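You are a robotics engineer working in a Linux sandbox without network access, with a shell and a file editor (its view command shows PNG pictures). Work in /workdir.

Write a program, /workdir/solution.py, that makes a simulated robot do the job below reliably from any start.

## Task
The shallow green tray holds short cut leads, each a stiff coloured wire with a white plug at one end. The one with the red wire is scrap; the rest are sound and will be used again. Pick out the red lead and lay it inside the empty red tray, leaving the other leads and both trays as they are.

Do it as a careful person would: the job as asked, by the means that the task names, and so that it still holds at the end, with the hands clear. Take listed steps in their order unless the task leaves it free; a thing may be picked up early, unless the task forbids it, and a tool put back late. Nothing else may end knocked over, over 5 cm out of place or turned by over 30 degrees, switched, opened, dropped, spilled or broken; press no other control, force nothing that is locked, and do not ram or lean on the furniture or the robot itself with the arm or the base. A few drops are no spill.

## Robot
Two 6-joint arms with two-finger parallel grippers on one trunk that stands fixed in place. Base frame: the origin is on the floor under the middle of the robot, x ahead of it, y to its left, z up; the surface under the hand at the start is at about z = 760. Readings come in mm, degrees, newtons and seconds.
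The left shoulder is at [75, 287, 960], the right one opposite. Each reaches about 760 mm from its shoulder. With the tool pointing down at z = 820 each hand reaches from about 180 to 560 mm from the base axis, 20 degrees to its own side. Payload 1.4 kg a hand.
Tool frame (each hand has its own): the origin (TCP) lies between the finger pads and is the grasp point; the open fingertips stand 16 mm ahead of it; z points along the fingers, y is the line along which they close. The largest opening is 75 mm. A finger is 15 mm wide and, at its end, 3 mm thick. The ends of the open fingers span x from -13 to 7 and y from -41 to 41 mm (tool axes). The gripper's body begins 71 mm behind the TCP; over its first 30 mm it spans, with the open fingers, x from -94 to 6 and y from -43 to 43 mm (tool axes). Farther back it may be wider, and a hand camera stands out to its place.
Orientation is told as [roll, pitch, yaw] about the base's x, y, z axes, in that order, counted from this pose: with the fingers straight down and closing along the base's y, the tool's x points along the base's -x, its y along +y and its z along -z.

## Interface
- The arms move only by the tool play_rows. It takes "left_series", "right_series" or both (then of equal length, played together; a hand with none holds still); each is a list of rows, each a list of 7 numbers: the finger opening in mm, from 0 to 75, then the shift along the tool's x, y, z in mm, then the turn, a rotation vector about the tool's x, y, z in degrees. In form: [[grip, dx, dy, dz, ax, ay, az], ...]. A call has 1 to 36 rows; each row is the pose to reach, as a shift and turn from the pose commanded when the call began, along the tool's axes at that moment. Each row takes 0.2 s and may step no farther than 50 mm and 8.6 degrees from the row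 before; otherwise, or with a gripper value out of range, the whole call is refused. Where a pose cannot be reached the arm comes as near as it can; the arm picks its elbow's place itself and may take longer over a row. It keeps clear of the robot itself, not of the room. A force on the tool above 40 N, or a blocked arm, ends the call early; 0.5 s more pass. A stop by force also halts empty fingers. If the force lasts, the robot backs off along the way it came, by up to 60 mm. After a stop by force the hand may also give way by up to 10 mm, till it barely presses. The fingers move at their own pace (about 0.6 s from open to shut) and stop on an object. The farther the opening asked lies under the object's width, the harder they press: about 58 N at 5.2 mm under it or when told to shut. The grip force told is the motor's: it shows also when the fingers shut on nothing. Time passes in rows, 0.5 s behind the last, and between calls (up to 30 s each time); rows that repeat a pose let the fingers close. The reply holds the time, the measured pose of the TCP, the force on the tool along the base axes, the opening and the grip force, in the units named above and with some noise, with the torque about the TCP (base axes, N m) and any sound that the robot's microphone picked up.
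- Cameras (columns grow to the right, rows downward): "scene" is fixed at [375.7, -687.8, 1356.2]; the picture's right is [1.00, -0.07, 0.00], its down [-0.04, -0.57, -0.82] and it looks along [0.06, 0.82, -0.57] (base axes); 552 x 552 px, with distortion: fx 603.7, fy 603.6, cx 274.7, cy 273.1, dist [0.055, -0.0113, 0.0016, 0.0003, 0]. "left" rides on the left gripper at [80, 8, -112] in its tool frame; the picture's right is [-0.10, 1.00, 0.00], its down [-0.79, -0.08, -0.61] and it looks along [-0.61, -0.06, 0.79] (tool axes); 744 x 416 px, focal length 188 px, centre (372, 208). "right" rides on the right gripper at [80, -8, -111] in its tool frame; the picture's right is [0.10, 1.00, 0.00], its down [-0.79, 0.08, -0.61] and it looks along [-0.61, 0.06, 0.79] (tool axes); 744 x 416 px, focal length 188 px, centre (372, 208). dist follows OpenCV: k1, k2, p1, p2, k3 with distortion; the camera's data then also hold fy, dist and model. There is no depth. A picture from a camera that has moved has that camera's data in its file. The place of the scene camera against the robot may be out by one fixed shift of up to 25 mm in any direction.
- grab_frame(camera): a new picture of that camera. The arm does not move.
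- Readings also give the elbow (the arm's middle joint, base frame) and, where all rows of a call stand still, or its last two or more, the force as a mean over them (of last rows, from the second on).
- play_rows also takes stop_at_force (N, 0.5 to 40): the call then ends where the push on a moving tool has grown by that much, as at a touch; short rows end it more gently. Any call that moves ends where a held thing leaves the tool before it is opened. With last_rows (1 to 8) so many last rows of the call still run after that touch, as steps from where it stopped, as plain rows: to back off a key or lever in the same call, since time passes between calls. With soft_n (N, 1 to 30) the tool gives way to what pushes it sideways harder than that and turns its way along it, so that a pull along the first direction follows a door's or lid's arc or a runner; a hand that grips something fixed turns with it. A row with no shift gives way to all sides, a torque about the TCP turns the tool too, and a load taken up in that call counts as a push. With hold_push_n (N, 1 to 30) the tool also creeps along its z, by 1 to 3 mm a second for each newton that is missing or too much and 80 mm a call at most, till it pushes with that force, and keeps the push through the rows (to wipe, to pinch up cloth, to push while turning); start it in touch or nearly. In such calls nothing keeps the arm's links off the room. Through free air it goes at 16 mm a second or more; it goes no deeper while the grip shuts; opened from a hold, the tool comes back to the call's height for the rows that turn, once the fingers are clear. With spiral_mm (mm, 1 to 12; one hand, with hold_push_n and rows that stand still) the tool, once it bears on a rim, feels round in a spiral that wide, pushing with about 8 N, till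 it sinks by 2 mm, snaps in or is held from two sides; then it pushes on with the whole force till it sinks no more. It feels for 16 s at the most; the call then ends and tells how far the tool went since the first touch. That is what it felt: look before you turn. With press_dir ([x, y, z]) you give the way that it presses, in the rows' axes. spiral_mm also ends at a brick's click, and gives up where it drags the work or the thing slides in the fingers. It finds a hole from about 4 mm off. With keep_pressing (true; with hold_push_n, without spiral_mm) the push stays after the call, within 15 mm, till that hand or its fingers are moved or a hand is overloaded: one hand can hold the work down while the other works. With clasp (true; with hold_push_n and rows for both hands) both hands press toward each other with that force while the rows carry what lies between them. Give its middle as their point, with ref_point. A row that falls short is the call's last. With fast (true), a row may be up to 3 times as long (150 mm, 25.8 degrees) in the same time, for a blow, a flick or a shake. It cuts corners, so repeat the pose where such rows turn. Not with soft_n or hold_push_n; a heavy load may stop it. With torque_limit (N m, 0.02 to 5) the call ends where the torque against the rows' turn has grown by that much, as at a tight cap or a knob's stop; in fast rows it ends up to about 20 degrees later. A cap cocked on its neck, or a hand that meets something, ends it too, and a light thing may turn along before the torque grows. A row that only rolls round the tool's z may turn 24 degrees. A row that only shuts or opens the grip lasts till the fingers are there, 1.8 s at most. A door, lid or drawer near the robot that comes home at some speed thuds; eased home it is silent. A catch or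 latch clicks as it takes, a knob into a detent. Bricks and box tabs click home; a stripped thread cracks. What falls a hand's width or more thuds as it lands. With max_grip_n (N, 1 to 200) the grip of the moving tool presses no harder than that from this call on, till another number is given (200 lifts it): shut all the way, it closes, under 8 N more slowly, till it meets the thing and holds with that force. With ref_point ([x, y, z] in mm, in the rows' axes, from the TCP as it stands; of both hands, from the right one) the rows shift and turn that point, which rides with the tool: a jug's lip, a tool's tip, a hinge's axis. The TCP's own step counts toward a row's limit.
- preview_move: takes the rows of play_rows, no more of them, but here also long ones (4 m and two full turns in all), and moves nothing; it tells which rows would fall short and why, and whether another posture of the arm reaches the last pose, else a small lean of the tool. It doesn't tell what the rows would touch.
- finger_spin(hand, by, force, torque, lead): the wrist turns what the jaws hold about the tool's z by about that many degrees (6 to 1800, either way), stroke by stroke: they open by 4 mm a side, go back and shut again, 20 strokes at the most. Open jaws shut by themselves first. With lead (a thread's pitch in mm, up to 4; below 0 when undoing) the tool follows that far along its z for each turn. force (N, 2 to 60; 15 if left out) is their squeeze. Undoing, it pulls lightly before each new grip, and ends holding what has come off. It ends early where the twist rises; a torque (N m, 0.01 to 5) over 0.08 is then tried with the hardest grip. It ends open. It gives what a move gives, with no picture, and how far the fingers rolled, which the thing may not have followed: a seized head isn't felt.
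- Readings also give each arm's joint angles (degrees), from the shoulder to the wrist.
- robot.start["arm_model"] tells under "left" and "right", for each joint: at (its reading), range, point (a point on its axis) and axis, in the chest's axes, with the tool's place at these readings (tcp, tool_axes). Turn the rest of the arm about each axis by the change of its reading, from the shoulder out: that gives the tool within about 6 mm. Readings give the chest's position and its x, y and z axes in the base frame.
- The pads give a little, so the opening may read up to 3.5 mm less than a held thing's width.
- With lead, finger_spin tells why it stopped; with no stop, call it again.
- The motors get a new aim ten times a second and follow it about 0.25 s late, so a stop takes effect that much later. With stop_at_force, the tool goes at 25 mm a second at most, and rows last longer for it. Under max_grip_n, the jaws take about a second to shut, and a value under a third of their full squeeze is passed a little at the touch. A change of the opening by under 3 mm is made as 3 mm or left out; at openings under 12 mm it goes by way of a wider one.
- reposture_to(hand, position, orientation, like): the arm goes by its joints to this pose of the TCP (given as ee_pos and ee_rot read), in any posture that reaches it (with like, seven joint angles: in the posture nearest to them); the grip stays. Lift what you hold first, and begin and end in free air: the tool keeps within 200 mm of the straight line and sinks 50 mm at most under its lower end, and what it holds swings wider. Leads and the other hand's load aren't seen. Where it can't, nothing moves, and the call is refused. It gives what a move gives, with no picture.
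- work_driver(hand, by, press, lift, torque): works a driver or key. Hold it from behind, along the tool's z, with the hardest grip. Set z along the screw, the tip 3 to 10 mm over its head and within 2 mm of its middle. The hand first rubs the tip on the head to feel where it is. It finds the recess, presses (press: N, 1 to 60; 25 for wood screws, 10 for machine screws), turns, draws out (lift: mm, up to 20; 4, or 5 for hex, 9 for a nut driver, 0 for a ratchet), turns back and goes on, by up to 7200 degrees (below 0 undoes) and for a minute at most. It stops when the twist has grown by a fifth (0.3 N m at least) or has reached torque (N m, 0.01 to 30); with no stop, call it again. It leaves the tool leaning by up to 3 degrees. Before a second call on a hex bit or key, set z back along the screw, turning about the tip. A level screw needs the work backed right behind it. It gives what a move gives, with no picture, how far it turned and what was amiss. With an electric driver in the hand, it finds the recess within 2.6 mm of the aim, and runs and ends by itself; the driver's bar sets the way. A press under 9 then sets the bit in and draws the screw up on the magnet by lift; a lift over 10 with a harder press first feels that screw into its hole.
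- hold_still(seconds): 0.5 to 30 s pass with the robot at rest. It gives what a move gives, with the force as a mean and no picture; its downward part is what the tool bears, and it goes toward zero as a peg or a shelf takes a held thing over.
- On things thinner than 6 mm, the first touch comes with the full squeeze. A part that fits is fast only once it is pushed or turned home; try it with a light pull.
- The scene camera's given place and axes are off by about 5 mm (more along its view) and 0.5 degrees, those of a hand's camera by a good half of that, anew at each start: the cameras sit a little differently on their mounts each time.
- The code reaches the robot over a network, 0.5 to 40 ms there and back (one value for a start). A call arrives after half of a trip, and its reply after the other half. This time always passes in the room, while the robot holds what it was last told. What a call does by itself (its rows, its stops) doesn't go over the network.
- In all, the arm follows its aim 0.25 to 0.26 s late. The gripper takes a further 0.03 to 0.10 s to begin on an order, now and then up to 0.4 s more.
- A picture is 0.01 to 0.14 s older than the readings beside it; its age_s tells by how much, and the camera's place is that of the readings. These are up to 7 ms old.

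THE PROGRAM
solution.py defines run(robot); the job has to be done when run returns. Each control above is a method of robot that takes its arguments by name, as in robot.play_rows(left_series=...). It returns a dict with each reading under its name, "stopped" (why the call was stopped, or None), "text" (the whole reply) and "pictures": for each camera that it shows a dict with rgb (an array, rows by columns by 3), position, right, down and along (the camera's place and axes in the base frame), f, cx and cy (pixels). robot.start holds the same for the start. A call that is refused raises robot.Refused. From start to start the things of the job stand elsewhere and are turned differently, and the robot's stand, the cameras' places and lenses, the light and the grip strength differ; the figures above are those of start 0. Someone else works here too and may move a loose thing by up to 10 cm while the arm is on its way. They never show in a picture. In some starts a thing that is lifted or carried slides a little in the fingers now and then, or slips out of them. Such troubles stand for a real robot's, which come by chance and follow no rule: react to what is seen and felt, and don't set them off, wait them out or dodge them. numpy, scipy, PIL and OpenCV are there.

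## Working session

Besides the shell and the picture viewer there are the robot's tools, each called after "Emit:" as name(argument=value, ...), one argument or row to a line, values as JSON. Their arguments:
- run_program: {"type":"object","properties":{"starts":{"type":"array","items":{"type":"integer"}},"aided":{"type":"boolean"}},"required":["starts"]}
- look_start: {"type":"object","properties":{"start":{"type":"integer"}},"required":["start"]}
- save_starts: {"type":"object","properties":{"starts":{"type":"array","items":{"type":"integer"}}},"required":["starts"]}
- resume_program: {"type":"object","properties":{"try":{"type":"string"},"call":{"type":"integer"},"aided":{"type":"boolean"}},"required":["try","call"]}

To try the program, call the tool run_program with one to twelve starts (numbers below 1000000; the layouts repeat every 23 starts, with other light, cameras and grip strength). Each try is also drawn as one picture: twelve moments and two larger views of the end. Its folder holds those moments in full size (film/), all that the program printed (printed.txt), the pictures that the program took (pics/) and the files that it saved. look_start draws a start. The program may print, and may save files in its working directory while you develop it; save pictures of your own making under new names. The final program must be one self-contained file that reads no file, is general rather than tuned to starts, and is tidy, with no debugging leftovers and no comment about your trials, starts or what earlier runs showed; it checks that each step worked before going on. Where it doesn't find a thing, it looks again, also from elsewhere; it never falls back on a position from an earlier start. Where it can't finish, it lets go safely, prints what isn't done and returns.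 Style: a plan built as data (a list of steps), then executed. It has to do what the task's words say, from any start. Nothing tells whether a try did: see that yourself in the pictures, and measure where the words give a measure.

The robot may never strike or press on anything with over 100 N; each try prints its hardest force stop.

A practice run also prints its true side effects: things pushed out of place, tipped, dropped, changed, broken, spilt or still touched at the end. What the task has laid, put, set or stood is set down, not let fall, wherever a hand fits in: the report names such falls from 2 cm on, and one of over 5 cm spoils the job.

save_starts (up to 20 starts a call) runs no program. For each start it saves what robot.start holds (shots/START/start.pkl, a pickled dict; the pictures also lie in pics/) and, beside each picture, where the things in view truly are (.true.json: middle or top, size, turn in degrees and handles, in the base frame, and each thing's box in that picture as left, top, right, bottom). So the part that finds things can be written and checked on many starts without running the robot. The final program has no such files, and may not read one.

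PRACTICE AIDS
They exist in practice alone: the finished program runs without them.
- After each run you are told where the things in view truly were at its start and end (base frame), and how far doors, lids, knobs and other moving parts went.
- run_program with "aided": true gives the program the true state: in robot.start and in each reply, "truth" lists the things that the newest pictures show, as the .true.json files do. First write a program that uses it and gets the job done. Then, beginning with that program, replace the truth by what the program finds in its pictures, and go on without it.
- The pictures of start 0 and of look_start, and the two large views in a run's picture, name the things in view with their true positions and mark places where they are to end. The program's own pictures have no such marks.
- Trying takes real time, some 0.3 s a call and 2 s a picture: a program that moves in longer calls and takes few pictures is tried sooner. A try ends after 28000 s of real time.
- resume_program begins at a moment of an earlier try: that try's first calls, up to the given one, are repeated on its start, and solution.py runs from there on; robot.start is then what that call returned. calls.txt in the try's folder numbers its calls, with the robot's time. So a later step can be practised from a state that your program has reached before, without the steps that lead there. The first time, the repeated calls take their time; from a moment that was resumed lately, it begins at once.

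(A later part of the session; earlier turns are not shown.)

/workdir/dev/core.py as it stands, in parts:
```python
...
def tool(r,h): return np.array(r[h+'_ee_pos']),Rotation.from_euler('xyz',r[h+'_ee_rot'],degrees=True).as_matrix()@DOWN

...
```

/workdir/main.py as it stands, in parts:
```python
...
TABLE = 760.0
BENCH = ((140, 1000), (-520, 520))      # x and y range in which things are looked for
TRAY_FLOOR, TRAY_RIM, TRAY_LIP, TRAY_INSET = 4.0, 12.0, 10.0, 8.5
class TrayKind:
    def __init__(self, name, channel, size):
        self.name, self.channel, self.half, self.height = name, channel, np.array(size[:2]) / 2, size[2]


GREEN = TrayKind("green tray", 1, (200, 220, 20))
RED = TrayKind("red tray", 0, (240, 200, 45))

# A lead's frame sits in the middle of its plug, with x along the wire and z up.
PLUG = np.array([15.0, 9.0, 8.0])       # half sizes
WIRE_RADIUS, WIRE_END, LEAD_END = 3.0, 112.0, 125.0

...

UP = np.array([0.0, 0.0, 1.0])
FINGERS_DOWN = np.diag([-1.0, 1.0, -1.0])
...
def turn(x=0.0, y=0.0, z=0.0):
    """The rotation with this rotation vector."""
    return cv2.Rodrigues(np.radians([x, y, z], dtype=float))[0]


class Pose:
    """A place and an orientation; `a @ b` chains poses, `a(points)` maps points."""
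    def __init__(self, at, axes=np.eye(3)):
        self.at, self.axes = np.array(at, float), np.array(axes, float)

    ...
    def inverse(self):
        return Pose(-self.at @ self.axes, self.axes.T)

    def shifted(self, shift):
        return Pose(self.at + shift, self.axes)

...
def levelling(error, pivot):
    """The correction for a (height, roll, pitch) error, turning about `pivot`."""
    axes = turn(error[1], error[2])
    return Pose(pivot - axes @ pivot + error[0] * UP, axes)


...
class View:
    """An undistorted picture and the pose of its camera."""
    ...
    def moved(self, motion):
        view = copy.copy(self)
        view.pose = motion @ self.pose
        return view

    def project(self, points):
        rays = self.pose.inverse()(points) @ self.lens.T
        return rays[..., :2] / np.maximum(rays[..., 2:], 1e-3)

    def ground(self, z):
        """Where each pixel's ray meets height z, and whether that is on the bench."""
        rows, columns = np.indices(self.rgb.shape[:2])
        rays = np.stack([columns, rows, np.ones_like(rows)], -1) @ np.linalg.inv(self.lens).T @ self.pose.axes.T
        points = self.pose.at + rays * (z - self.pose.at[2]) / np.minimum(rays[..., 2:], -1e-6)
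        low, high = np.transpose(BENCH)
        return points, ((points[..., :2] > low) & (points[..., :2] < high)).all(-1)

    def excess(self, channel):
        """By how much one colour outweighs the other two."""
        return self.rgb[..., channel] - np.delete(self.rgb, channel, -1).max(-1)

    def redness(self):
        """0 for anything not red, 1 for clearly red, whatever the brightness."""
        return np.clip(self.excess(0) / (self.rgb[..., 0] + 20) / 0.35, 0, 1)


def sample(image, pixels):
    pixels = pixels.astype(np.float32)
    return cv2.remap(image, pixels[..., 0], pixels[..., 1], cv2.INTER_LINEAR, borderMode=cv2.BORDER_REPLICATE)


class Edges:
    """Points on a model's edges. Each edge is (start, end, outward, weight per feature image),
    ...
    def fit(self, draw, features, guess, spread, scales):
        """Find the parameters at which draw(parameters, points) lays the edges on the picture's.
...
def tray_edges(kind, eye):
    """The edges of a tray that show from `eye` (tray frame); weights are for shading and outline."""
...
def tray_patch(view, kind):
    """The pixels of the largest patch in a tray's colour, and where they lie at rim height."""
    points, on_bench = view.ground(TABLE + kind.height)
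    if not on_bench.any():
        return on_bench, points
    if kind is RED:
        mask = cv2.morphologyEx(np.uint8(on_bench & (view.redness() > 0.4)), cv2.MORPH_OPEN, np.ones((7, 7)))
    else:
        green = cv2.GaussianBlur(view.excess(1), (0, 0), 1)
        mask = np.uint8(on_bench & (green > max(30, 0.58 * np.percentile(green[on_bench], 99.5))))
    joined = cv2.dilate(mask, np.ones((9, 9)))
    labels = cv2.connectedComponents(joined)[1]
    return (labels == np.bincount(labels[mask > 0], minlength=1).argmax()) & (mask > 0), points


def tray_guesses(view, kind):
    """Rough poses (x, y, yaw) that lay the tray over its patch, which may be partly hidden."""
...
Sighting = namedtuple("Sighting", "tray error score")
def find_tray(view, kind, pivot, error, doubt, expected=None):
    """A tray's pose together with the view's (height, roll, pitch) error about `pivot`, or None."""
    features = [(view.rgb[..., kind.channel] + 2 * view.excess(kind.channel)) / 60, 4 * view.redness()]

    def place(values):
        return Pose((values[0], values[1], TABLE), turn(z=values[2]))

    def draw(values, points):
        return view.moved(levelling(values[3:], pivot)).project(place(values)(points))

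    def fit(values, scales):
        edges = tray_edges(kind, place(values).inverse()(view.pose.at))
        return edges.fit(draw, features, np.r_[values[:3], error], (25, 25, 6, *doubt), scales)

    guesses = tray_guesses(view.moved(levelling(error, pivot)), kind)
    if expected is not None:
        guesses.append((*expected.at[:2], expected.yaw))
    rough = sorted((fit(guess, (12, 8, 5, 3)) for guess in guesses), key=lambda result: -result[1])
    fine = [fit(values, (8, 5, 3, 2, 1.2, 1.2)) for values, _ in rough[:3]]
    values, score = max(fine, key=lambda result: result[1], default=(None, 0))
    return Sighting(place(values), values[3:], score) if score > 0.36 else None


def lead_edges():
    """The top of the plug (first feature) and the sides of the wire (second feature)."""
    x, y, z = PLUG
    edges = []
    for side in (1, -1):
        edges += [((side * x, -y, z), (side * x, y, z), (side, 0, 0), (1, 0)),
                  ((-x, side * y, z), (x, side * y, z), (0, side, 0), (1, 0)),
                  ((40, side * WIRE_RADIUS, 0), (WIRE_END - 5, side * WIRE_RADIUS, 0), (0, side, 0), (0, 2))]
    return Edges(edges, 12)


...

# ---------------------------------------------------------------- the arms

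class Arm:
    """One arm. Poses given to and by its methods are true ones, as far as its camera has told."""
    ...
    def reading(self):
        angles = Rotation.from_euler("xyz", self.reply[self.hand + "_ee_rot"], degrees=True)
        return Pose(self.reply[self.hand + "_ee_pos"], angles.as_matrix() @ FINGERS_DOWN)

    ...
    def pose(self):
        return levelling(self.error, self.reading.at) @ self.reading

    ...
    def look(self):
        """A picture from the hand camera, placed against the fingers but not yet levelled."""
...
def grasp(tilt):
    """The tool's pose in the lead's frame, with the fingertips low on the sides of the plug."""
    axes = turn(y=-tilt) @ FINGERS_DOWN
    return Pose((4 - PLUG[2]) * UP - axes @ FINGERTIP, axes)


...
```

View /workdir/dev/sheet.png

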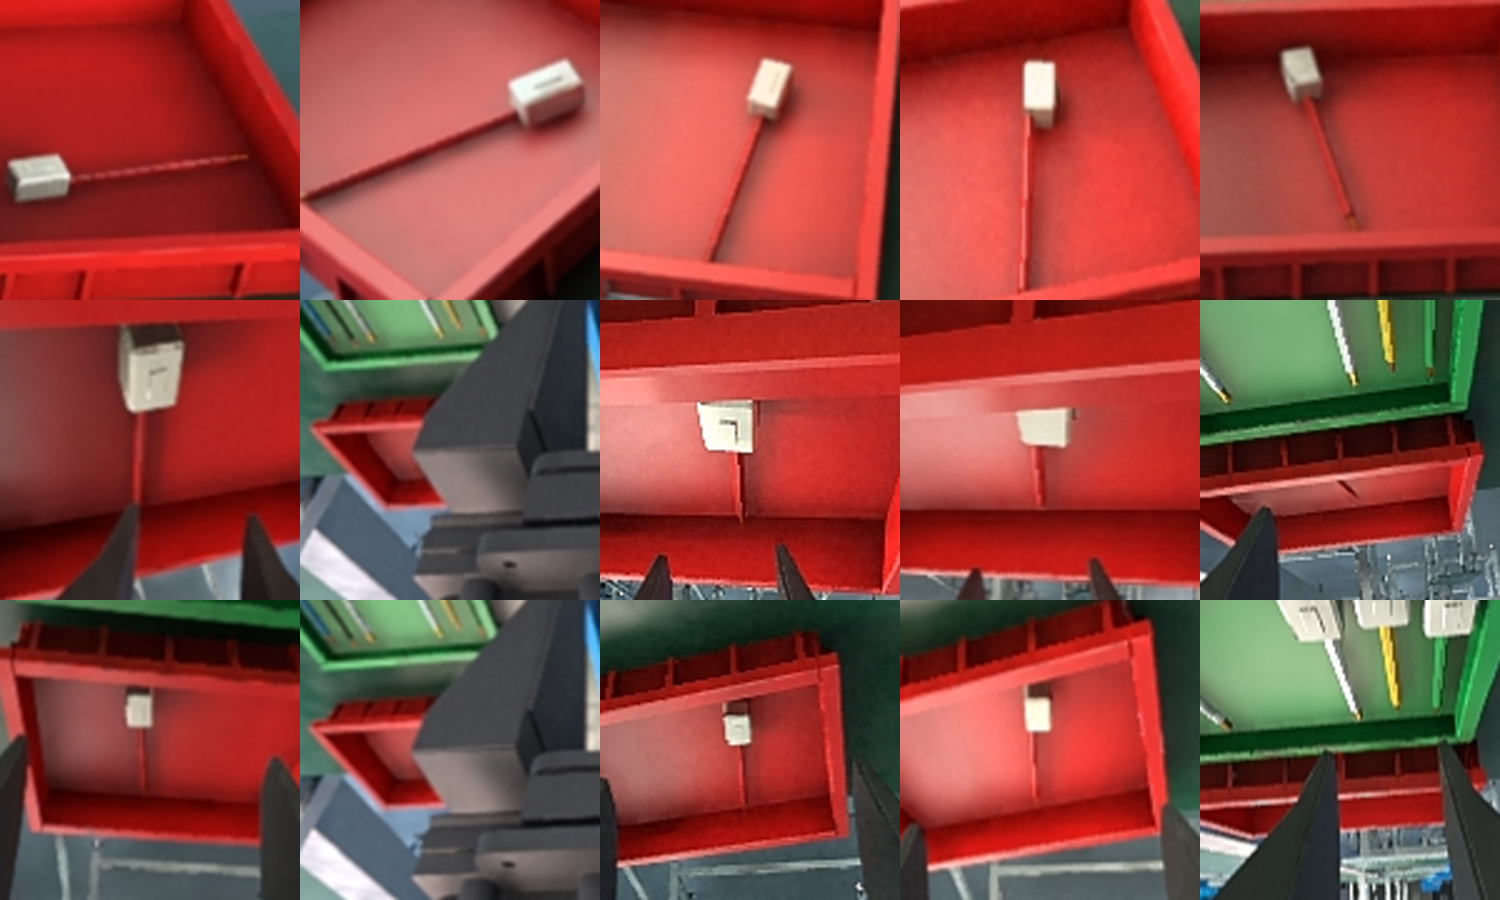

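```bash
cd /workdir && cat > dev/t11.py <<'E'
import pickle,sys,re,glob; sys.path.insert(0,'.')
from main import *
import main
np.set_printoptions(suppress=True,precision=1,linewidth=200,legacy='1.25')
L=pickle.load(open('runs/006_start14/log.pkl','rb'))
class R: start=L[0][2]
A=Arm(R,'right'); A.reply=L[3][2]
class F:
    def grab_frame(s,camera): return L[4][2]
A.robot=F(); v=A.look(); piv=A.reading.at
kind=GREEN
features = [(v.rgb[..., kind.channel] + 2 * v.excess(kind.channel)) / 60, 4 * v.redness()]
place=lambda x: Pose((x[0],x[1],TABLE),turn(z=x[2]))
draw=lambda x,p: v.moved(levelling(x[3:],piv)).project(place(x)(p))
ims=[]
for g in ([449,-12,89,-6.2,1,-3.6],[486,-11,179,7.8,1.6,-3.6]):
    g=np.array(g,float); E=tray_edges(kind,place(g).inverse()(v.pose.at))
    x,s=E.fit(draw,features,g,(25,25,6,6,3,3),(3,2,1.2,1.2)); print(x,s)
    im=cv2.resize(v.rgb,None,fx=2,fy=2)
    for u in draw(x,E.points[0]): cv2.circle(im,tuple(np.int32(u*2+.5).tolist()),1,(255,0,255),-1)
    ims.append(im[:620,380:1130])
cv2.imwrite('dev/sheet.png',np.hstack(ims).astype(np.uint8)[...,::-1])
print(np.array(tray_guesses(v,GREEN)))
E
python3 dev/t11.py
```

```text
[450.1 -11.9  89.1  -6.3   1.1  -3.8] 0.6646725761825093
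[484.6 -10.2 178.9   9.2   1.3  -3.3] 0.6756011268719734
[[466.3 -12.1   1.8]
 [447.5 -17.    1.8]
 [447.3  -8.4   1.8]
 [485.3 -15.8   1.8]
 [485.   -7.2   1.8]
 [466.3 -12.1  91.8]
 [437.2  -7.3  91.8]
 [437.6 -18.7  91.8]
 [495.   -5.4  91.8]
 [495.3 -16.8  91.8]]
```

View /workdir/dev/sheet.png

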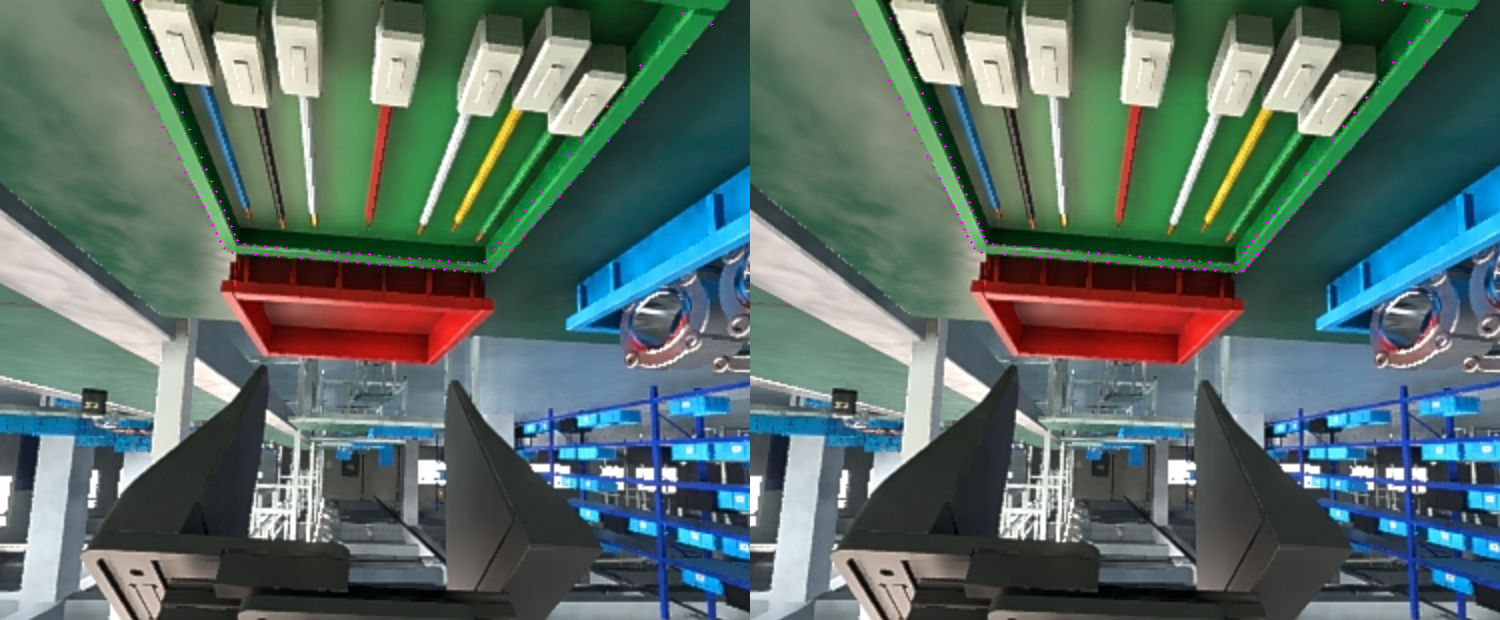

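```bash
cd /workdir && python3 - <<'E'
s=open('main.py').read()
s=s.replace('''    def __init__(self, name, channel, size):
        self.name, self.channel, self.half, self.height = name, channel, np.array(size[:2]) / 2, size[2]
''','''    def __init__(self, name, channel, size, load=0):
        self.name, self.channel = name, channel
        self.half, self.height = np.array(size[:2]) / 2, size[2]
        self.load = load                    # height of what stands in it
''')
s=s.replace('''RED = TrayKind("red tray", 0, (240, 200, 45))
''','''RED = TrayKind("red tray", 0, (240, 200, 45))
BLUE = TrayKind("blue tray", 2, (210, 380, 45), load=95)
''')
s=s.replace('''        green = cv2.GaussianBlur(view.excess(1), (0, 0), 1)
        mask = np.uint8(on_bench & (green > max(30, 0.58 * np.percentile(green[on_bench], 99.5))))''','''        colour = cv2.GaussianBlur(view.excess(kind.channel), (0, 0), 1)
        mask = np.uint8(on_bench & (colour > max(30, 0.58 * np.percentile(colour[on_bench], 99.5))))''')
a=s.index("    guesses = tray_guesses(view.moved(levelling(error, pivot)), kind)"); b=s.index("def lead_edges")
s=s[:a]+'''    def rank(result):
        values, score = result
        as_before = expected is not None and abs(np.cos(np.radians(values[2] - expected.yaw))) > 0.97
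        return score + 0.06 * as_before

    guesses = tray_guesses(view.moved(levelling(error, pivot)), kind)
    if expected is not None:
        guesses.append((*expected.at[:2], expected.yaw))
    rough = sorted((fit(guess, (12, 8, 5, 3)) for guess in guesses), key=rank)
    fine = [fit(values, (8, 5, 3, 2, 1.2, 1.2)) for values, _ in rough[-3:]]
    values, score = max(fine, key=rank, default=(None, 0))
    return Sighting(place(values), values[3:], score) if score > 0.36 else None


'''+s[b:]
open('main.py','w').write(s)
E
cat > dev/t12.py <<'E'
import pickle,sys,json; sys.path.insert(0,'.')
from main import *
np.set_printoptions(suppress=True,precision=0,linewidth=200,legacy='1.25')
out=[]
for s in range(40):
    d=pickle.load(open(f'shots/{s}/start.pkl','rb')); v=View(d['pictures']['scene'])
    c=np.array(json.load(open(f'shots/{s}/pics/000_scene.true.json'))['things'][0]['centre'])
    r=find_tray(v,RED,v.pose.at,np.zeros(3),(12,.3,.3)); g=find_tray(v,GREEN,v.pose.at,r.error,(.1,.01,.01)); b=find_tray(v,BLUE,v.pose.at,r.error,(.1,.01,.01))
    out.append(f"{s}:"+(f"{(b.tray.at-g.tray.at-[50,400,0])[:2]} {(b.tray.yaw+90)%180-90:.0f} {b.score:.2f}" if b else 'None'))
print(' | '.join(out))
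E
python3 dev/t12.py
cat > dev/cache.py <<'E'
import pickle,sys,glob,os; sys.path.insert(0,'.')
from main import *
# levelled views of every picture in the given runs
for run in sys.argv[1:]:
    L=pickle.load(open(run+'/log.pkl','rb'))
    class R:
        start=L[0][2]
        def grab_frame(s,camera): return s.frame
    rb=R(); arms={h:Arm(rb,h) for h in ('left','right')}; trays={}; out=[]
    for i,(n,kw,r) in enumerate(L):
        if n=='play_rows':
            for a in arms.values(): a.reply=r
        if n!='grab_frame': continue
        rb.frame=r; cam=kw['camera']
        if cam=='scene':
            v=View(r['pictures']['scene']); e=np.zeros(3); T={}
            for k in (RED,GREEN):
                s=find_tray(v,k,v.pose.at,e,(12,.3,.3) if not T else (.1,.01,.01))
                if s: T[k],e=s.tray,s.error
            trays=dict(T); v=v.moved(levelling(e,v.pose.at)); tool=None; gap=None; ok=True
        else:
            a=arms[cam]; v=a.look(); k=GREEN if a.reading.at[0]<trays[GREEN].at[0]+20 else RED
            s=find_tray(v,k,a.reading.at,a.error,(6,3,3),trays.get(k)); ok=bool(s)
            if s: trays[k],a.error=s.tray,s.error
            v=v.moved(levelling(a.error,a.reading.at)); tool=a.pose; gap=a.gap
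        out.append(dict(i=i,cam=cam,rgb=v.rgb.astype(np.uint8),lens=v.lens,pose=(v.pose.at,v.pose.axes),tool=tool and (tool.at,tool.axes),gap=gap,ok=ok,trays={k.name:(t.at,t.axes) for k,t in trays.items()}))
    pickle.dump(out,open(run+'/views.pkl','wb')); print(run,len(out),end='; ')
E
python3 dev/cache.py runs/005_start0 runs/006_start{5,6,8,10,14} & python3 dev/cache.py runs/006_start{1,2}; wait
```

```text
0:[  1. -39.] -0 0.42 | 1:[ 6. -4.] -1 0.53 | 2:[ 4. -6.] -1 0.50 | 3:[-1. -0.] 0 0.58 | 4:None | 5:[-0. -2.] 0 0.54 | 6:[-0. -2.] -0 0.55 | 7:[ -1. -28.] 0 0.41 | 8:[ 3. -2.] -1 0.59 | 9:[ 2. -2.] -0 0.62 | 10:[ 1. -3.] -0 0.56 | 11:[ 6. -7.] -1 0.45 | 12:[ 5. -8.] -3 0.39 | 13:[ 2. -4.] -1 0.57 | 14:[-1. -3.] 1 0.53 | 15:[-0. -2.] -0 0.62 | 16:[ 2. -1.] -0 0.60 | 17:[  1. -44.] -0 0.39 | 18:[ 1. -0.] 1 0.41 | 19:[-4. -1.] 0 0.61 | 20:[-1. -5.] -0 0.44 | 21:[  1. -13.] -1 0.37 | 22:None | 23:[ 5. -4.] -1 0.54 | 24:[ 2. -4.] -0 0.55 | 25:[-1. -3.] 0 0.36 | 26:[  1. -28.] -0 0.39 | 27:[  0. -29.] 0 0.46 | 28:[ 0. -5.] 0 0.40 | 29:[-1. -3.] 0 0.54 | 30:[15. -2.] -0 0.63 | 31:[  4. -29.] -0 0.47 | 32:[14. -2.] 0 0.56 | 33:[-1. -2.] 0 0.63 | 34:None | 35:[ 1. -5.] -1 0.49 | 36:[-3. -4.] -0 0.54 | 37:[ 1. -0.] 1 0.57 | 38:[-4. -3.] 0 0.52 | 39:[  8. -15.] -2 0.40
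runs/006_start1 38; runs/006_start2 24; runs/005_start0 13; runs/006_start5 6; runs/006_start6 26; runs/006_start8 12; runs/006_start10 19; runs/006_start14 31; 
```

```bash
cd /workdir && python3 - <<'E'
s=open('main.py').read()
a=s.index("def lead_edges"); b=s.index("# ---------------------------------------------------------------- the arms")
s=s[:a]+'''def lead_edges(eye):
    """The edges that show from `eye` (lead frame); weights are for the plug and the wire."""
    def shows(face):
        return eye @ face > PLUG @ np.abs(face)

    edges = []
    for face, other in itertools.permutations([*np.eye(3), *-np.eye(3)], 2):
        if face @ other == 0 and shows(face) and (face[2] == 1 or not shows(other)):
            middle, reach = (face + other) * PLUG, np.cross(face, other) * PLUG
            edges.append((middle - reach, middle + reach, other if shows(other) else face + other, (1, 0)))
    aside = np.cross(AHEAD, eye) / np.hypot(*eye[1:]) * WIRE_RADIUS
    for side in (aside, -aside):
        edges.append((45 * AHEAD + side, (WIRE_END - 3) * AHEAD + side, side, (0, 2)))
    edges.append((WIRE_END * AHEAD - aside / 2, WIRE_END * AHEAD + aside / 2, AHEAD, (0, 1)))
    return Edges(edges, 12)


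def fit_lead(view, guess, spread):
    """Refine a lead's pose; `spread` is for x, y, z, pitch and yaw in its frame. Also returns a score."""
    def place(values):
        return guess @ Pose(values[:3], turn(0, *values[3:]))

    stands_out = np.abs(view.rgb - cv2.medianBlur(view.rgb.astype(np.uint8), 21)).sum(-1)
    features = [view.rgb.min(-1) / 30, (view.rgb[..., 0] - view.rgb[..., 1]) / 50 + stands_out / 50]
    values, score = lead_edges(guess.inverse()(view.pose.at)).fit(
        lambda values, points: view.project(place(values)(points)), features, np.zeros(5), spread, (4, 3, 2, 1.2, 1.2))
    return place(values), score


def lead_guess(view):
    """The level pose at which a thin red line best meets a white plug, and how well (0 to 1)."""
    cell, cells, z = 2.0, 560, TABLE + TRAY_FLOOR + PLUG[2]
    on_bench = view.ground(z)[1]
    colours = np.dstack([view.rgb, view.redness(0.2, 0.4) * on_bench]).astype(np.float32)
    white = view.whiteness() * on_bench
    best = (0.0, None)
    for yaw in range(0, 180, 3):
        axes = turn(z=yaw)
        grid = Pose(np.r_[np.mean(BENCH, 1), z] - axes @ (cell * cells / 2, cell * cells / 2, 0), axes)

        def flatten(image, height, patch):
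            local = view.pose.inverse() @ grid.shifted(height * UP)
            warp = view.lens @ np.column_stack([cell * local.axes[:, :2], local.at])
            flags = cv2.INTER_LINEAR | cv2.WARP_INVERSE_MAP
            return cv2.blur(cv2.warpPerspective(image, warp, (cells, cells), flags=flags), patch)

        line, plug = flatten(colours, 0, (41, 1)), flatten(white, PLUG[2], (13, 7))
        rows, columns = np.nonzero(plug > 0.4)
        for way in (1, -1):
            middle, left, right = (line[(rows + step) % cells, (columns + 33 * way) % cells] for step in (0, 4, -4))
            ridge = (np.abs(2 * middle - left - right) - np.abs(left - right))[:, :3].sum(1)
            match = plug[rows, columns] * middle[:, 3] * ridge / (ridge + 25)
            if len(match) and match.max() > best[0]:
                spot = (cell * columns[match.argmax()], cell * rows[match.argmax()], 0)
                best = (match.max(), grid @ Pose(spot, turn(z=90 - 90 * way)))
    return best[::-1]


def lead_shows(view, lead):
    """How well a white plug and a red wire show at this pose, each from 0 to 1."""
    top = np.array([(x, y, PLUG[2]) for x in np.linspace(-11, 11, 5) for y in (-5, 0, 5)])
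    wire = np.outer(np.linspace(50, WIRE_END - 8, 15), AHEAD)
    return (sample(view.whiteness(), view.project(lead(top))[None]).mean(),
            sample(view.redness(0.2, 0.4), view.project(lead(wire))[None]).mean())


'''+s[b:]
s=s.replace('''    def redness(self):
        """0 for anything not red, 1 for clearly red, whatever the brightness."""
        return np.clip(self.excess(0) / (self.rgb[..., 0] + 20) / 0.35, 0, 1)
''','''    def redness(self, low=0.0, high=0.35):
        """From 0 to 1 as the share of pure red goes from `low` to `high`, whatever the brightness."""
        return np.clip((self.excess(0) / (self.rgb[..., 0] + 20) - low) / (high - low), 0, 1)

    def whiteness(self):
        return np.clip((2.5 * self.rgb.min(-1) - 1.5 * self.rgb.max(-1)) / 110, 0, 1)
''')
s=s.replace("UP = np.array([0.0, 0.0, 1.0])","AHEAD, LEFT, UP = np.eye(3)")
s=s.replace('''        low, high = np.transpose(BENCH)
        return points, ((points[..., :2] > low) & (points[..., :2] < high)).all(-1)''','''        low, high = np.transpose(BENCH)
        return points, ((points[..., :2] > low) & (points[..., :2] < high)).all(-1)''')
open('main.py','w').write(s)
E
cat > dev/views.py <<'E'
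import pickle,sys,glob,os,json,time; sys.path.insert(0,'.')
from main import *
np.set_printoptions(suppress=True,precision=0,linewidth=200,legacy='1.25')
KINDS={k.name:k for k in (RED,GREEN,BLUE)}
def load(run):
    for d in pickle.load(open(run+'/views.pkl','rb')):
        v=View.__new__(View); v.rgb=d['rgb'].astype(np.float32); v.lens=d['lens']; v.pose=Pose(*d['pose'])
        yield d['i'],d['cam'],v,d['tool'] and Pose(*d['tool']),d['gap'],{KINDS[k]:Pose(*t) for k,t in d['trays'].items()}
def pitch(l): return np.degrees(np.arcsin(l.axes[2,0]))
E
cat > dev/t13.py <<'E'
from views import *
for run,mx in (('005_start0',99),('006_start5',99),('006_start8',99),('006_start10',99),('006_start14',45),('006_start6',30)):
    print(run)
    for i,cam,v,tool,gap,trays in load('runs/'+run):
        if i>mx: break
        t=time.time(); g,m=lead_guess(v); t=time.time()-t
        if g is None: print(i,cam[0],'none'); continue
        l,s=fit_lead(v,g,(8,6,.1,.1,5)); l5,s5=fit_lead(v,l,(8,3,8,6,3))
        print(i,cam[0],'held' if gap and gap<20 else (tool and round(tool.at[2])),'m %.2f s %.2f'%(m,s),l.at[:2],round(l.yaw),'w%.2f r%.2f'%lead_shows(v,l),'| dz %.0f p %.0f s %.2f'%(l5.at[2]-772,pitch(l5),s5))
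print(t)
E
python3 dev/t13.py
```

```text
005_start0
1 s None m 474.05 s 0.39 [ 382. -111.] 21 w0.97 r0.36 | dz -2 p 1 s 0.40
4 r 911 m 93754.71 s 0.14 [847.  87.] -150 w0.53 r1.00 | dz -5 p 1 s 0.20
6 r 845 m 65402.93 s 0.21 [698. 428.] 99 w0.76 r0.78 | dz 11 p -3 s 0.31
8 r 812 m 26082.37 s 0.09 [ 634. -213.] 116 w0.57 r0.43 | dz -19 p 7 s 0.25
10 r 783 m 14005.70 s 0.11 [ 798. -335.] 90 w0.91 r0.27 | dz -8 p -8 s 0.23
14 r held m 57326.94 s 0.25 [651. 105.] -12 w0.46 r1.00 | dz -2 p 1 s 0.27
16 r held m 344927.31 s 0.19 [ 732. -119.] 104 w1.00 r1.00 | dz 2 p -2 s 0.20
18 r held m 73772.77 s 0.09 [ 611. -268.] 104 w0.88 r0.22 | dz -2 p 2 s 0.11
20 r held m 11504.66 s 0.25 [699. -63.] -84 w0.99 r1.00 | dz 4 p -13 s 0.38
24 r held m 268751.84 s 0.10 [ 827. -239.] 40 w0.78 r0.92 | dz 11 p 1 s 0.26
28 r 844 m 139128.05 s 0.16 [897.  16.] 175 w0.88 r0.74 | dz 4 p -2 s 0.21
30 r 934 m 69470.69 s 0.16 [845.  40.] -107 w0.41 r0.99 | dz 17 p -8 s 0.27
32 s None m 1646.67 s 0.29 [ 614. -108.] -33 w0.93 r1.00 | dz -2 p -7 s 0.33
006_start5
1 s None m 60982.22 s 0.07 [ 735. -114.] 136 w0.99 r0.54 | dz 14 p -1 s 0.10
4 r 902 m 107023.04 s 0.13 [834.   5.] -152 w0.67 r0.94 | dz -1 p 2 s 0.24
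6 r 847 m 41256.45 s 0.16 [ 601. -210.] 118 w0.81 r0.86 | dz -8 p 4 s 0.34
8 r 811 m 36132.90 s 0.11 [ 445. -141.] 22 w0.84 r0.16 | dz -16 p -17 s 0.31
10 r 807 m 12152.65 s 0.22 [ 590. -297.] 72 w1.00 r0.09 | dz -6 p 10 s 0.29
14 r 839 m 3845302.75 s 0.15 [477. 130.] -31 w0.59 r0.84 | dz 3 p 14 s 0.22
006_start8
1 s None m 104510.73 s 0.04 [758. -29.] 53 w0.97 r0.74 | dz -1 p 2 s 0.06
4 l 904 m 49190.73 s 0.11 [689. -42.] 98 w0.55 r0.73 | dz 29 p 3 s 0.25
6 l 844 m 61169.05 s 0.13 [849. 352.] -60 w0.94 r0.72 | dz -4 p -5 s 0.27
8 l 810 m 13676.57 s 0.18 [652. -18.] 100 w0.61 r0.04 | dz 3 p -5 s 0.29
10 l 783 m 9762.22 s 0.20 [826. 363.] -92 w1.00 r0.50 | dz -0 p -7 s 0.32
14 l held m 35309.19 s 0.12 [699.  98.] 47 w0.77 r0.50 | dz -10 p 12 s 0.23
17 l held m 193900.78 s 0.09 [837. 167.] -150 w0.82 r0.74 | dz 13 p 6 s 0.23
19 l held m 26301.60 s 0.22 [865. 176.] -177 w1.00 r1.00 | dz 4 p -7 s 0.26
22 l held m 7723.01 s 0.21 [737. -93.] -32 w1.00 r1.00 | dz -0 p 0 s 0.33
26 l 837 m 75694.05 s 0.11 [845. 288.] -33 w0.16 r1.00 | dz 12 p 5 s 0.21
28 l 936 m 62568.37 s 0.24 [953. 227.] -126 w0.92 r0.95 | dz -0 p 4 s 0.25
30 s None m 44092.52 s 0.19 [863.  29.] 173 w0.80 r1.00 | dz 3 p 18 s 0.30
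006_start10
1 s None m 117337.12 s 0.04 [900.  49.] 144 w0.90 r1.00 | dz 2 p -1 s 0.10
4 l 909 m 731709.50 s 0.30 [ 759. -130.] 97 w0.76 r0.94 | dz -4 p 5 s 0.35
6 l 844 m 83264.37 s 0.20 [764. 219.] -102 w0.98 r1.00 | dz 15 p -2 s 0.33
8 l 810 m 291164.88 s 0.11 [714. 242.] -106 w0.92 r0.38 | dz 14 p 2 s 0.22
10 l 782 m 23765.66 s 0.24 [655. 168.] -11 w0.90 r1.00 | dz 25 p -3 s 0.51
14 l held m 188875.09 s 0.09 [648. 186.] -113 w0.57 r0.97 | dz 24 p 10 s 0.28
15 l held m 125408.88 s 0.22 [ 720. -130.] 29 w0.99 r1.00 | dz -0 p 3 s 0.33
19 s None m 10247.91 s 0.13 [638.  12.] 53 w0.93 r1.00 | dz 3 p -3 s 0.15
22 l 903 m 33567.64 s 0.22 [641. -82.] 85 w1.00 r0.98 | dz -3 p 1 s 0.24
24 l 847 m 164922.11 s 0.09 [ 660. -145.] 42 w0.94 r0.44 | dz 8 p 8 s 0.23
26 l 813 m 54252.55 s 0.27 [864. 241.] -116 w1.00 r1.00 | dz 12 p 2 s 0.28
30 l 795 m 61812.68 s 0.14 [657. 184.] -30 w0.82 r1.00 | dz -3 p -9 s 0.28
34 l held m 209324.73 s 0.24 [831. 227.] -121 w1.00 r1.00 | dz -6 p 4 s 0.34
36 l held m 51527.71 s 0.24 [977. 119.] 134 w0.79 r1.00 | dz -0 p 2 s 0.33
38 l held m 96876.07 s 0.16 [ 717. -172.] 51 w0.98 r1.00 | dz -1 p 9 s 0.36
41 l held m 36908.23 s 0.20 [649. -79.] 0 w1.00 r1.00 | dz 2 p 12 s 0.14
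45 l 838 m 33472.30 s 0.22 [ 713. -169.] 5 w1.00 r1.00 | dz 16 p 8 s 0.29
47 l 936 m 78721.96 s 0.37 [690.  96.] 178 w1.00 r0.27 | dz -3 p 1 s 0.32
49 s None m 169659.08 s 0.11 [668. -38.] 46 w0.59 r1.00 | dz 0 p 1 s 0.11
006_start14
1 s None m 396227.12 s 0.17 [842. -85.] -152 w0.71 r1.00 | dz 2 p -0 s 0.21
4 r 921 m 32829.63 s 0.21 [854. 138.] -143 w0.81 r1.00 | dz 0 p 1 s 0.24
6 r 859 m 138289.30 s 0.24 [ 644. -157.] 118 w0.81 r0.16 | dz -18 p 11 s 0.33
8 r 838 m 150778.11 s 0.34 [ 743. -199.] 60 w0.44 r0.77 | dz 4 p -1 s 0.37
10 r 817 m 45020.07 s 0.15 [ 765. -243.] 24 w0.99 r0.73 | dz 15 p 6 s 0.27
12 r 783 m 29515.70 s 0.09 [ 812. -236.] 113 w0.91 r0.94 | dz 12 p 3 s 0.16
16 r held m 283234.59 s 0.23 [688.   6.] 41 w0.77 r0.84 | dz -21 p 11 s 0.26
18 r held m 182761.83 s 0.10 [ 684. -143.] 134 w1.00 r1.00 | dz 16 p -3 s 0.23
19 r held m 250063.33 s 0.21 [890.  57.] -77 w1.00 r0.91 | dz 4 p -2 s 0.30
24 s None m 40171.47 s 0.28 [649. -35.] 145 w0.76 r0.74 | dz -0 p 2 s 0.31
27 l 903 m 41914.39 s 0.17 [907.  65.] 102 w0.77 r0.15 | dz -1 p 1 s 0.18
29 l 843 m 24308.02 s 0.16 [878. 146.] -124 w0.91 r0.81 | dz 1 p 6 s 0.25
30 l 843 m 7400.78 s 0.19 [808. 128.] -112 w0.49 r1.00 | dz 16 p 5 s 0.28
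34 s None m 19357.94 s 0.21 [ 582. -155.] 90 w0.82 r1.00 | dz 1 p -2 s 0.28
38 l 910 m 945487.69 s 0.23 [932. 115.] -114 w0.55 r0.96 | dz -8 p 4 s 0.24
40 l 844 m 59239.61 s 0.20 [ 727. -296.] 92 w1.00 r0.30 | dz 3 p -2 s 0.32
41 l 844 m 48000.14 s 0.19 [ 783. -207.] 29 w0.56 r1.00 | dz -2 p -12 s 0.39
006_start6
1 s None m 10740.43 s 0.07 [731. 161.] -67 w0.85 r0.97 | dz -1 p -1 s 0.08
4 l 909 m 87266.98 s 0.26 [ 801. -147.] 137 w0.61 r0.94 | dz -25 p 9 s 0.43
6 l 845 m 104225.96 s 0.25 [840. -87.] 100 w0.44 r0.65 | dz -5 p 3 s 0.31
8 l 810 m 526985.06 s 0.18 [ 828. -256.] 87 w0.90 r0.66 | dz 10 p 9 s 0.40
10 l 785 m 159503.59 s 0.10 [ 794. -184.] 39 w0.89 r0.00 | dz 9 p -0 s 0.34
14 l held m 129700.33 s 0.19 [789. 187.] -35 w0.48 r1.00 | dz 0 p 7 s 0.25
16 l held m 253430.66 s 0.19 [912. -40.] -133 w1.00 r1.00 | dz 4 p 12 s 0.38
18 l held m 230456.23 s 0.17 [948. 127.] -157 w0.59 r1.00 | dz 13 p 6 s 0.25
21 l held m 18077.70 s 0.07 [587. -34.] 62 w0.42 r1.00 | dz 17 p -14 s 0.23
25 l 844 m 534566.50 s 0.30 [ 838. -246.] 161 w0.93 r0.93 | dz -1 p 1 s 0.37
29 l 909 m 34703.11 s 0.09 [582. -29.] 48 w0.62 r0.86 | dz 1 p 1 s 0.10
0.7827472686767578/workdir/main.py:339: RuntimeWarning: divide by zero encountered in divide
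  match = plug[rows, columns] * middle[:, 3] * ridge / (ridge + 25)
/workdir/main.py:339: RuntimeWarning: invalid value encountered in divide
  match = plug[rows, columns] * middle[:, 3] * ridge / (ridge + 25)
```

```bash
cd /workdir && sed -i 's|ridge = (np.abs(2 \* middle - left - right) - np.abs(left - right))\[:, :3\].sum(1)|ridge = np.maximum(np.abs(2 * middle - left - right) - np.abs(left - right), 0)[:, :3].sum(1)|' main.py && cat > dev/t13.py <<'E'
from views import *
for run,mx in (('005_start0',99),('006_start5',99),('006_start8',99),('006_start10',99),('006_start14',41),('006_start6',30)):
    print(run)
    for i,cam,v,tool,gap,trays in load('runs/'+run):
        if i>mx or (gap and gap<20): continue
        g,m=lead_guess(v)
        if g is None: print(i,cam[0],'none'); continue
        l,s=fit_lead(v,g,(8,6,.1,.1,5)); l5,s5=fit_lead(v,l,(8,3,8,6,3))
        print(i,tool and round(tool.at[2]),'m%d s%d'%(m*100,s*100),*np.int32(l.at[:2]),round(l.yaw),'w%.1f r%.1f'%lead_shows(v,l),'dz%.0f p%.0f s%d'%(l5.at[2]-772,pitch(l5),s5*100))
E
python3 dev/t13.py
```

```text
005_start0
1 None m93 s74 382 -72 -3 w1.0 r1.0 dz-1 p-1 s74
4 911 m91 s68 397 -61 -1 w1.0 r1.0 dz-3 p-1 s69
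6 845 m90 s60 397 -60 0 w1.0 r1.0 dz-5 p1 s66
8 812 m85 s60 398 -60 -1 w1.0 r1.0 dz-2 p-1 s64
10 783 m43 s35 870 -297 155 w1.0 r0.6 dz2 p0 s43
28 844 m85 s50 631 -91 4 w1.0 r1.0 dz-2 p-1 s54
30 934 m79 s23 604 -233 89 w0.9 r1.0 dz-11 p8 s21
32 None m89 s53 614 -106 3 w1.0 r1.0 dz-2 p1 s54
006_start5
1 None m92 s29 640 -189 86 w0.7 r1.0 dz-2 p3 s30
4 902 m90 s62 256 19 -4 w1.0 r1.0 dz-3 p-0 s63
6 847 m84 s54 251 21 -4 w1.0 r1.0 dz-2 p-0 s55
8 811 m76 s48 867 96 -175 w0.9 r1.0 dz-1 p-12 s38
10 807 m79 s41 646 -211 161 w0.9 r0.9 dz0 p2 s54
14 839 m90 s27 661 -238 176 w1.0 r0.4 dz-2 p-7 s24
006_start8
1 None m91 s25 862 25 90 w0.8 r1.0 dz-5 p-14 s27
4 904 m90 s63 444 135 -1 w1.0 r1.0 dz-6 p4 s67
6 844 m83 s60 443 133 -1 w1.0 r1.0 dz-7 p2 s64
8 810 m65 s54 441 133 -1 w1.0 r0.9 dz-4 p3 s57
10 783 m52 s21 680 261 -9 w0.7 r1.0 dz3 p-8 s37
26 837 m74 s50 725 187 0 w1.0 r1.0 dz-6 p1 s57
28 936 m84 s51 719 182 -2 w1.0 r1.0 dz1 p-2 s54
30 None m91 s26 862 24 90 w0.8 r1.0 dz2 p-12 s28
006_start10
1 None m92 s66 428 44 1 w1.0 r1.0 dz-2 p-4 s70
4 909 m89 s76 401 54 -3 w1.0 r1.0 dz-1 p4 s76
6 844 m67 s54 400 47 -2 w0.9 r0.8 dz-7 p2 s59
8 810 m58 s50 396 47 -3 w1.0 r0.9 dz-1 p3 s50
10 782 m58 s23 662 170 -11 w0.9 r1.0 dz25 p-3 s51
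19 None m88 s26 875 -47 103 w1.0 r1.0 dz-4 p-1 s30
22 903 m83 s57 407 27 2 w1.0 r1.0 dz-11 p1 s64
24 847 m78 s53 408 28 1 w1.0 r0.9 dz-4 p-1 s62
26 813 m66 s27 683 174 4 w1.0 r0.9 dz-1 p18 s34
30 795 m68 s31 748 200 11 w1.0 r0.5 dz-3 p14 s49
45 838 m83 s19 741 -200 95 w1.0 r1.0 dz6 p4 s29
47 936 m72 s36 800 -79 -168 w0.5 r1.0 dz-2 p3 s38
49 None m88 s26 878 -47 105 w1.0 r1.0 dz-4 p-2 s31
006_start14
1 None m91 s66 438 -19 1 w1.0 r1.0 dz-1 p-4 s70
4 921 m91 s74 430 -9 -1 w1.0 r1.0 dz-3 p-0 s75
6 859 m86 s63 433 -10 -1 w1.0 r1.0 dz-4 p-0 s68
8 838 m79 s29 789 160 -8 w0.9 r1.0 dz-1 p2 s31
10 817 m79 s35 853 201 -12 w1.0 r1.0 dz-3 p3 s40
12 783 m37 s31 677 134 5 w1.0 r0.9 dz-1 p-6 s36
24 None m76 s26 560 -127 -5 w0.5 r1.0 dz-2 p-9 s29
27 903 m62 s25 920 124 179 w0.7 r0.0 dz-2 p9 s33
29 843 m39 s34 862 77 -172 w0.3 r1.0 dz2 p-4 s34
30 843 m40 s35 862 77 -172 w0.3 r1.0 dz1 p-4 s35
34 None m76 s26 562 -127 -5 w0.5 r1.0 dz-2 p-5 s29
38 910 m67 s32 904 116 -175 w0.7 r1.0 dz1 p1 s34
40 844 m69 s42 801 138 -164 w0.9 r1.0 dz1 p2 s42
41 844 m67 s37 744 -239 80 w0.9 r0.7 dz10 p-7 s34
006_start6
1 None m85 s57 395 36 3 w1.0 r1.0 dz0 p-4 s62
4 909 m90 s62 394 43 1 w1.0 r1.0 dz-6 p3 s64
6 845 m82 s61 397 44 2 w1.0 r1.0 dz-6 p1 s62
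8 810 m62 s56 392 43 2 w1.0 r1.0 dz2 p-1 s57
10 785 m49 s37 582 -97 12 w0.8 r0.0 dz1 p-5 s45
25 844 m83 s24 674 -256 105 w1.0 r0.8 dz-1 p4 s32
29 909 m66 s37 681 51 -20 w1.0 r1.0 dz1 p-3 s40
```

```bash
cd /workdir && python3 - <<'E'
s=open('main.py').read()
a=s.index("def lead_guess(view)"); b=s.index("# ---------------------------------------------------------------- the arms")
s=s[:a]+'''def lead_guesses(view):
    """Level poses at which a thin red line meets something white, the best first."""
    cell, cells, z = 2.0, 560, TABLE + TRAY_FLOOR + PLUG[2]
    on_bench = view.ground(z)[1]
    colours = np.dstack([view.rgb, view.redness(0.2, 0.4) * on_bench]).astype(np.float32)
    white = view.whiteness() * on_bench
    matches = []
    for yaw in range(0, 180, 3):
        axes = turn(z=yaw)
        grid = Pose(np.r_[np.mean(BENCH, 1), z] - axes @ (cell * cells / 2, cell * cells / 2, 0), axes)

        def flatten(image, height, patch):
            local = view.pose.inverse() @ grid.shifted(height * UP)
            warp = view.lens @ np.column_stack([cell * local.axes[:, :2], local.at])
            flags = cv2.INTER_LINEAR | cv2.WARP_INVERSE_MAP
            return cv2.blur(cv2.warpPerspective(image, warp, (cells, cells), flags=flags), patch)

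        line, plug = flatten(colours, 0, (11, 1)), flatten(white, PLUG[2], (13, 7))
        plug -= np.minimum(np.roll(plug, 10, 0), np.roll(plug, -10, 0))
        rows, columns = np.nonzero(plug > 0.25)
        for way in (1, -1):
            ahead = (columns + way * np.array([[18], [28], [38], [48]])) % cells
            middle, left, right = (line[(rows + step) % cells, ahead] for step in (0, 4, -4))
            ridge = np.maximum(np.abs(2 * middle - left - right) - np.abs(left - right), 0)
            shade = ridge[..., :3].sum(-1)
            match = plug[rows, columns] * (middle[..., 3] * (shade / (shade + 25) + ridge[..., 3] / 4)).mean(0)
            for best in np.argsort(match)[-1:]:
                spot = Pose((cell * columns[best], cell * rows[best], 0), turn(z=90 - 90 * way))
                matches.append((match[best], grid @ spot))
    guesses = []
    for match, pose in sorted(matches, key=lambda entry: -entry[0]):
        if match > 0.15 and all(np.linalg.norm(pose.at - other.at) > 25 for other, _ in guesses):
            guesses.append((pose, match))
    return guesses[:4]


def lead_shows(view, lead):
    """How clearly a white plug and a red wire show at this pose, from 0 to 1."""
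    def at(image, points):
        return sample(image, view.project(lead(points))[None])[0]

    darkest = cv2.GaussianBlur(view.rgb.min(-1), (0, 0), 0.7)
    top = np.median(at(darkest, [(x, y, PLUG[2]) for x in (-9, 0, 9) for y in (-5, 5)]))
    corners = view.project(lead(PLUG_CORNERS))
    outline = cv2.convexHull(corners.astype(np.float32))[:, 0]
    ring = np.vstack([np.linspace(a, b, 6) for a, b in zip(outline, np.roll(outline, 1, 0))])
    around = sample(darkest, (ring + 0.45 * (ring - corners.mean(0)))[None])[0]
    plug = np.mean(around < 0.8 * top)
    wire = at(view.redness(0.2, 0.4), np.outer(np.linspace(45, WIRE_END - 8, 15), AHEAD)).mean()
    return plug, wire


'''+s[b:]
s=s.replace("WIRE_RADIUS, WIRE_END","PLUG_CORNERS = np.array([*itertools.product(*zip(PLUG, -PLUG))])\nWIRE_RADIUS, WIRE_END",1)
open('main.py','w').write(s)
E
cat > dev/t13.py <<'E'
from views import *
for run,mx in (('005_start0',99),('006_start5',99),('006_start8',99),('006_start10',99),('006_start14',41),('006_start6',30)):
    print(run)
    for i,cam,v,tool,gap,trays in load('runs/'+run):
        if i>mx or (gap and gap<20): continue
        out=[]
        for g,m in lead_guesses(v):
            l,s=fit_lead(v,g,(8,6,.1,.1,5)); w,r=lead_shows(v,l)
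            out.append((s*w*r,'m%d s%d w%d r%d (%d %d %d)'%(m*100,s*100,w*10,r*10,*l.at[:2],l.yaw)))
        out.sort(reverse=True)
        print(i,cam[0],*['%d %s'%(q*100,t) for q,t in out[:1]],*['| %d'%(q*100) for q,t in out[1:2]])
E
python3 dev/t13.py
```

```text
005_start0
1 s 67 m84 s73 w9 r10 (382 -71 -3) | 11
4 r 68 m139 s68 w10 r10 (397 -61 0) | 35
6 r 60 m138 s60 w10 r10 (397 -60 0) | 37
8 r 59 m130 s60 w10 r9 (398 -60 0) | 25
10 r 23 m55 s37 w7 r8 (394 -67 4) | 8
28 r 50 m85 s50 w10 r10 (631 -91 4) | 8
30 r 45 m72 s45 w10 r10 (626 -93 6) | 19
32 s 53 m89 s53 w10 r10 (614 -106 3) | 12
006_start5
1 s 58 m112 s66 w10 r8 (255 -19 1) | 31
4 r 62 m138 s62 w10 r10 (256 19 -4) | 10
6 r 54 m128 s54 w10 r9 (251 21 -4) | 22
8 r 46 m110 s46 w10 r9 (252 20 -3) | 40
10 r 20 m53 s26 w7 r10 (608 -193 154) | 10
14 r 20 m84 s36 w5 r9 (608 -227 -2) | 12
006_start8
1 s 62 m124 s65 w10 r9 (464 140 1) | 18
4 l 63 m131 s63 w10 r9 (444 135 -1) | 25
6 l 60 m124 s60 w10 r9 (443 133 0) | 16
8 l 44 m99 s52 w8 r9 (440 133 -1) | 13
10 l 23 m44 s44 w9 r5 (444 130 1) | 16
26 l 50 m71 s50 w10 r10 (725 187 0) | 9
28 l 51 m80 s51 w10 r10 (719 182 -1) | 27
30 s 54 m87 s54 w10 r10 (734 191 2) | 22
006_start10
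1 s 66 m141 s66 w10 r10 (428 44 0) | 18
4 l 76 m133 s76 w10 r10 (401 54 -3) | 13
6 l 47 m90 s54 w10 r8 (399 47 -2) | 21
8 l 31 m83 s51 w6 r8 (397 48 -3) | 8
10 l 25 m49 s30 w8 r9 (817 198 -1) | 14
19 s 58 m117 s60 w10 r9 (432 24 3) | 18
22 l 57 m122 s57 w10 r9 (407 27 1) | 29
24 l 49 m111 s53 w10 r9 (408 28 0) | 25
26 l 38 m86 s46 w9 r8 (410 26 3) | 16
30 l 19 m57 s26 w7 r10 (686 181 -2) | 13
45 l 34 m52 s34 w10 r10 (692 103 -5) | 17
47 l 46 m67 s46 w10 r10 (686 95 -6) | 24
49 s 50 m83 s50 w10 r10 (715 98 -1) | 13
006_start14
1 s 66 m141 s66 w10 r10 (438 -19 0) | 15
4 r 74 m141 s74 w10 r10 (430 -9 0) | 22
6 r 62 m132 s63 w10 r9 (433 -10 0) | 19
8 r 59 m120 s59 w10 r9 (431 -11 -1) | 28
10 r 55 m108 s55 w10 r9 (430 -10 -1) | 33
12 r 30 m55 s41 w9 r7 (797 175 -143) | 21
24 s 50 m74 s50 w10 r10 (645 -29 11) | 18
27 l 15 m49 s48 w6 r5 (746 371 -153) | 12
29 l 22 m20 s31 w7 r9 (865 74 -90) | 10
30 l 22 m20 s32 w6 r9 (871 74 -93) | 9
34 s 50 m75 s50 w10 r10 (645 -29 11) | 18
38 l 30 m37 s34 w8 r9 (810 -161 -177) | 28
40 l 39 m37 s41 w9 r9 (805 138 -161) | 12
41 l 36 m36 s39 w9 r9 (804 138 -161) | 11
006_start6
1 s 55 m105 s58 w10 r9 (395 36 3) | 20
4 l 62 m135 s62 w10 r10 (394 43 1) | 13
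6 l 60 m126 s61 w10 r9 (397 44 1) | 18
8 l 50 m96 s57 w9 r9 (391 43 1) | 16
10 l 17 m42 s39 w7 r5 (408 43 2) | 12
25 l 43 m74 s43 w10 r9 (685 51 -18) | 24
29 l 36 m60 s36 w10 r10 (681 51 -19) | 27
```

```bash
cd /workdir && cat > dev/t14.py <<'E'
from views import *
ims=[]
for run,tilt in (('005_start0',32),('006_start8',42),('006_start10',42),('006_start14',42),('006_start6',42)):
    out=[]
    for i,cam,v,tool,gap,trays in load('runs/'+run):
        if not(gap and gap<20): continue
        g=tool@grasp(tilt).inverse()
        l,s=fit_lead(v,g,(4,1,4,6,1)); d=g.inverse()@l
        out.append('%d (%.0f %.0f %.0f p%.0f) s%d w%d r%d'%(i,*d.at,pitch(d),s*100,*np.multiply(10,lead_shows(v,l))))
        if len(out) in (1,3):
            u=v.project(g.at); im=cv2.resize(cv2.getRectSubPix(v.rgb,(60,75),(float(u[0]),float(u[1]+12))),None,fx=5,fy=5,interpolation=cv2.INTER_CUBIC)
            for p in v.project(l(lead_edges(g.inverse()(v.pose.at)).points[0])): cv2.circle(im,tuple(np.int32((p-u-(0,12)+(30,37.5))*5).tolist()),1,(0,0,255),-1)
            ims.append(im)
    print(run,' | '.join(out))
cv2.imwrite('dev/sheet.png',np.clip(np.vstack([np.hstack(ims[0::2]),np.hstack(ims[1::2])]),0,255).astype(np.uint8)[...,::-1])
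E
python3 dev/t14.py
```

```text
005_start0 14 (6 -0 1 p-2) s53 w7 r10 | 16 (-5 0 -8 p4) s50 w10 r7 | 18 (4 -0 1 p-2) s49 w8 r10 | 20 (6 -0 1 p-1) s52 w10 r10 | 24 (4 -0 0 p-0) s51 w10 r10
006_start8 14 (6 -1 0 p4) s51 w9 r9 | 17 (0 0 2 p-6) s52 w8 r2 | 19 (-1 -0 2 p-6) s50 w8 r1 | 22 (-0 -0 8 p12) s11 w4 r9
006_start10 14 (-3 0 6 p3) s42 w8 r9 | 15 (-3 0 6 p3) s41 w8 r9 | 34 (-2 0 1 p7) s51 w8 r9 | 36 (-2 -1 -0 p2) s43 w7 r3 | 38 (-1 -0 1 p8) s40 w7 r0 | 41 (-2 0 -4 p-11) s0 w2 r10
006_start14 16 (6 -1 1 p2) s47 w10 r9 | 18 (-3 -0 -5 p3) s48 w9 r4 | 19 (-3 -0 -5 p3) s49 w9 r4
006_start6 14 (0 1 3 p5) s39 w8 r9 | 16 (1 0 1 p-1) s50 w8 r0 | 18 (2 -0 0 p-4) s51 w9 r0 | 21 (0 0 8 p11) s7 w5 r7
```

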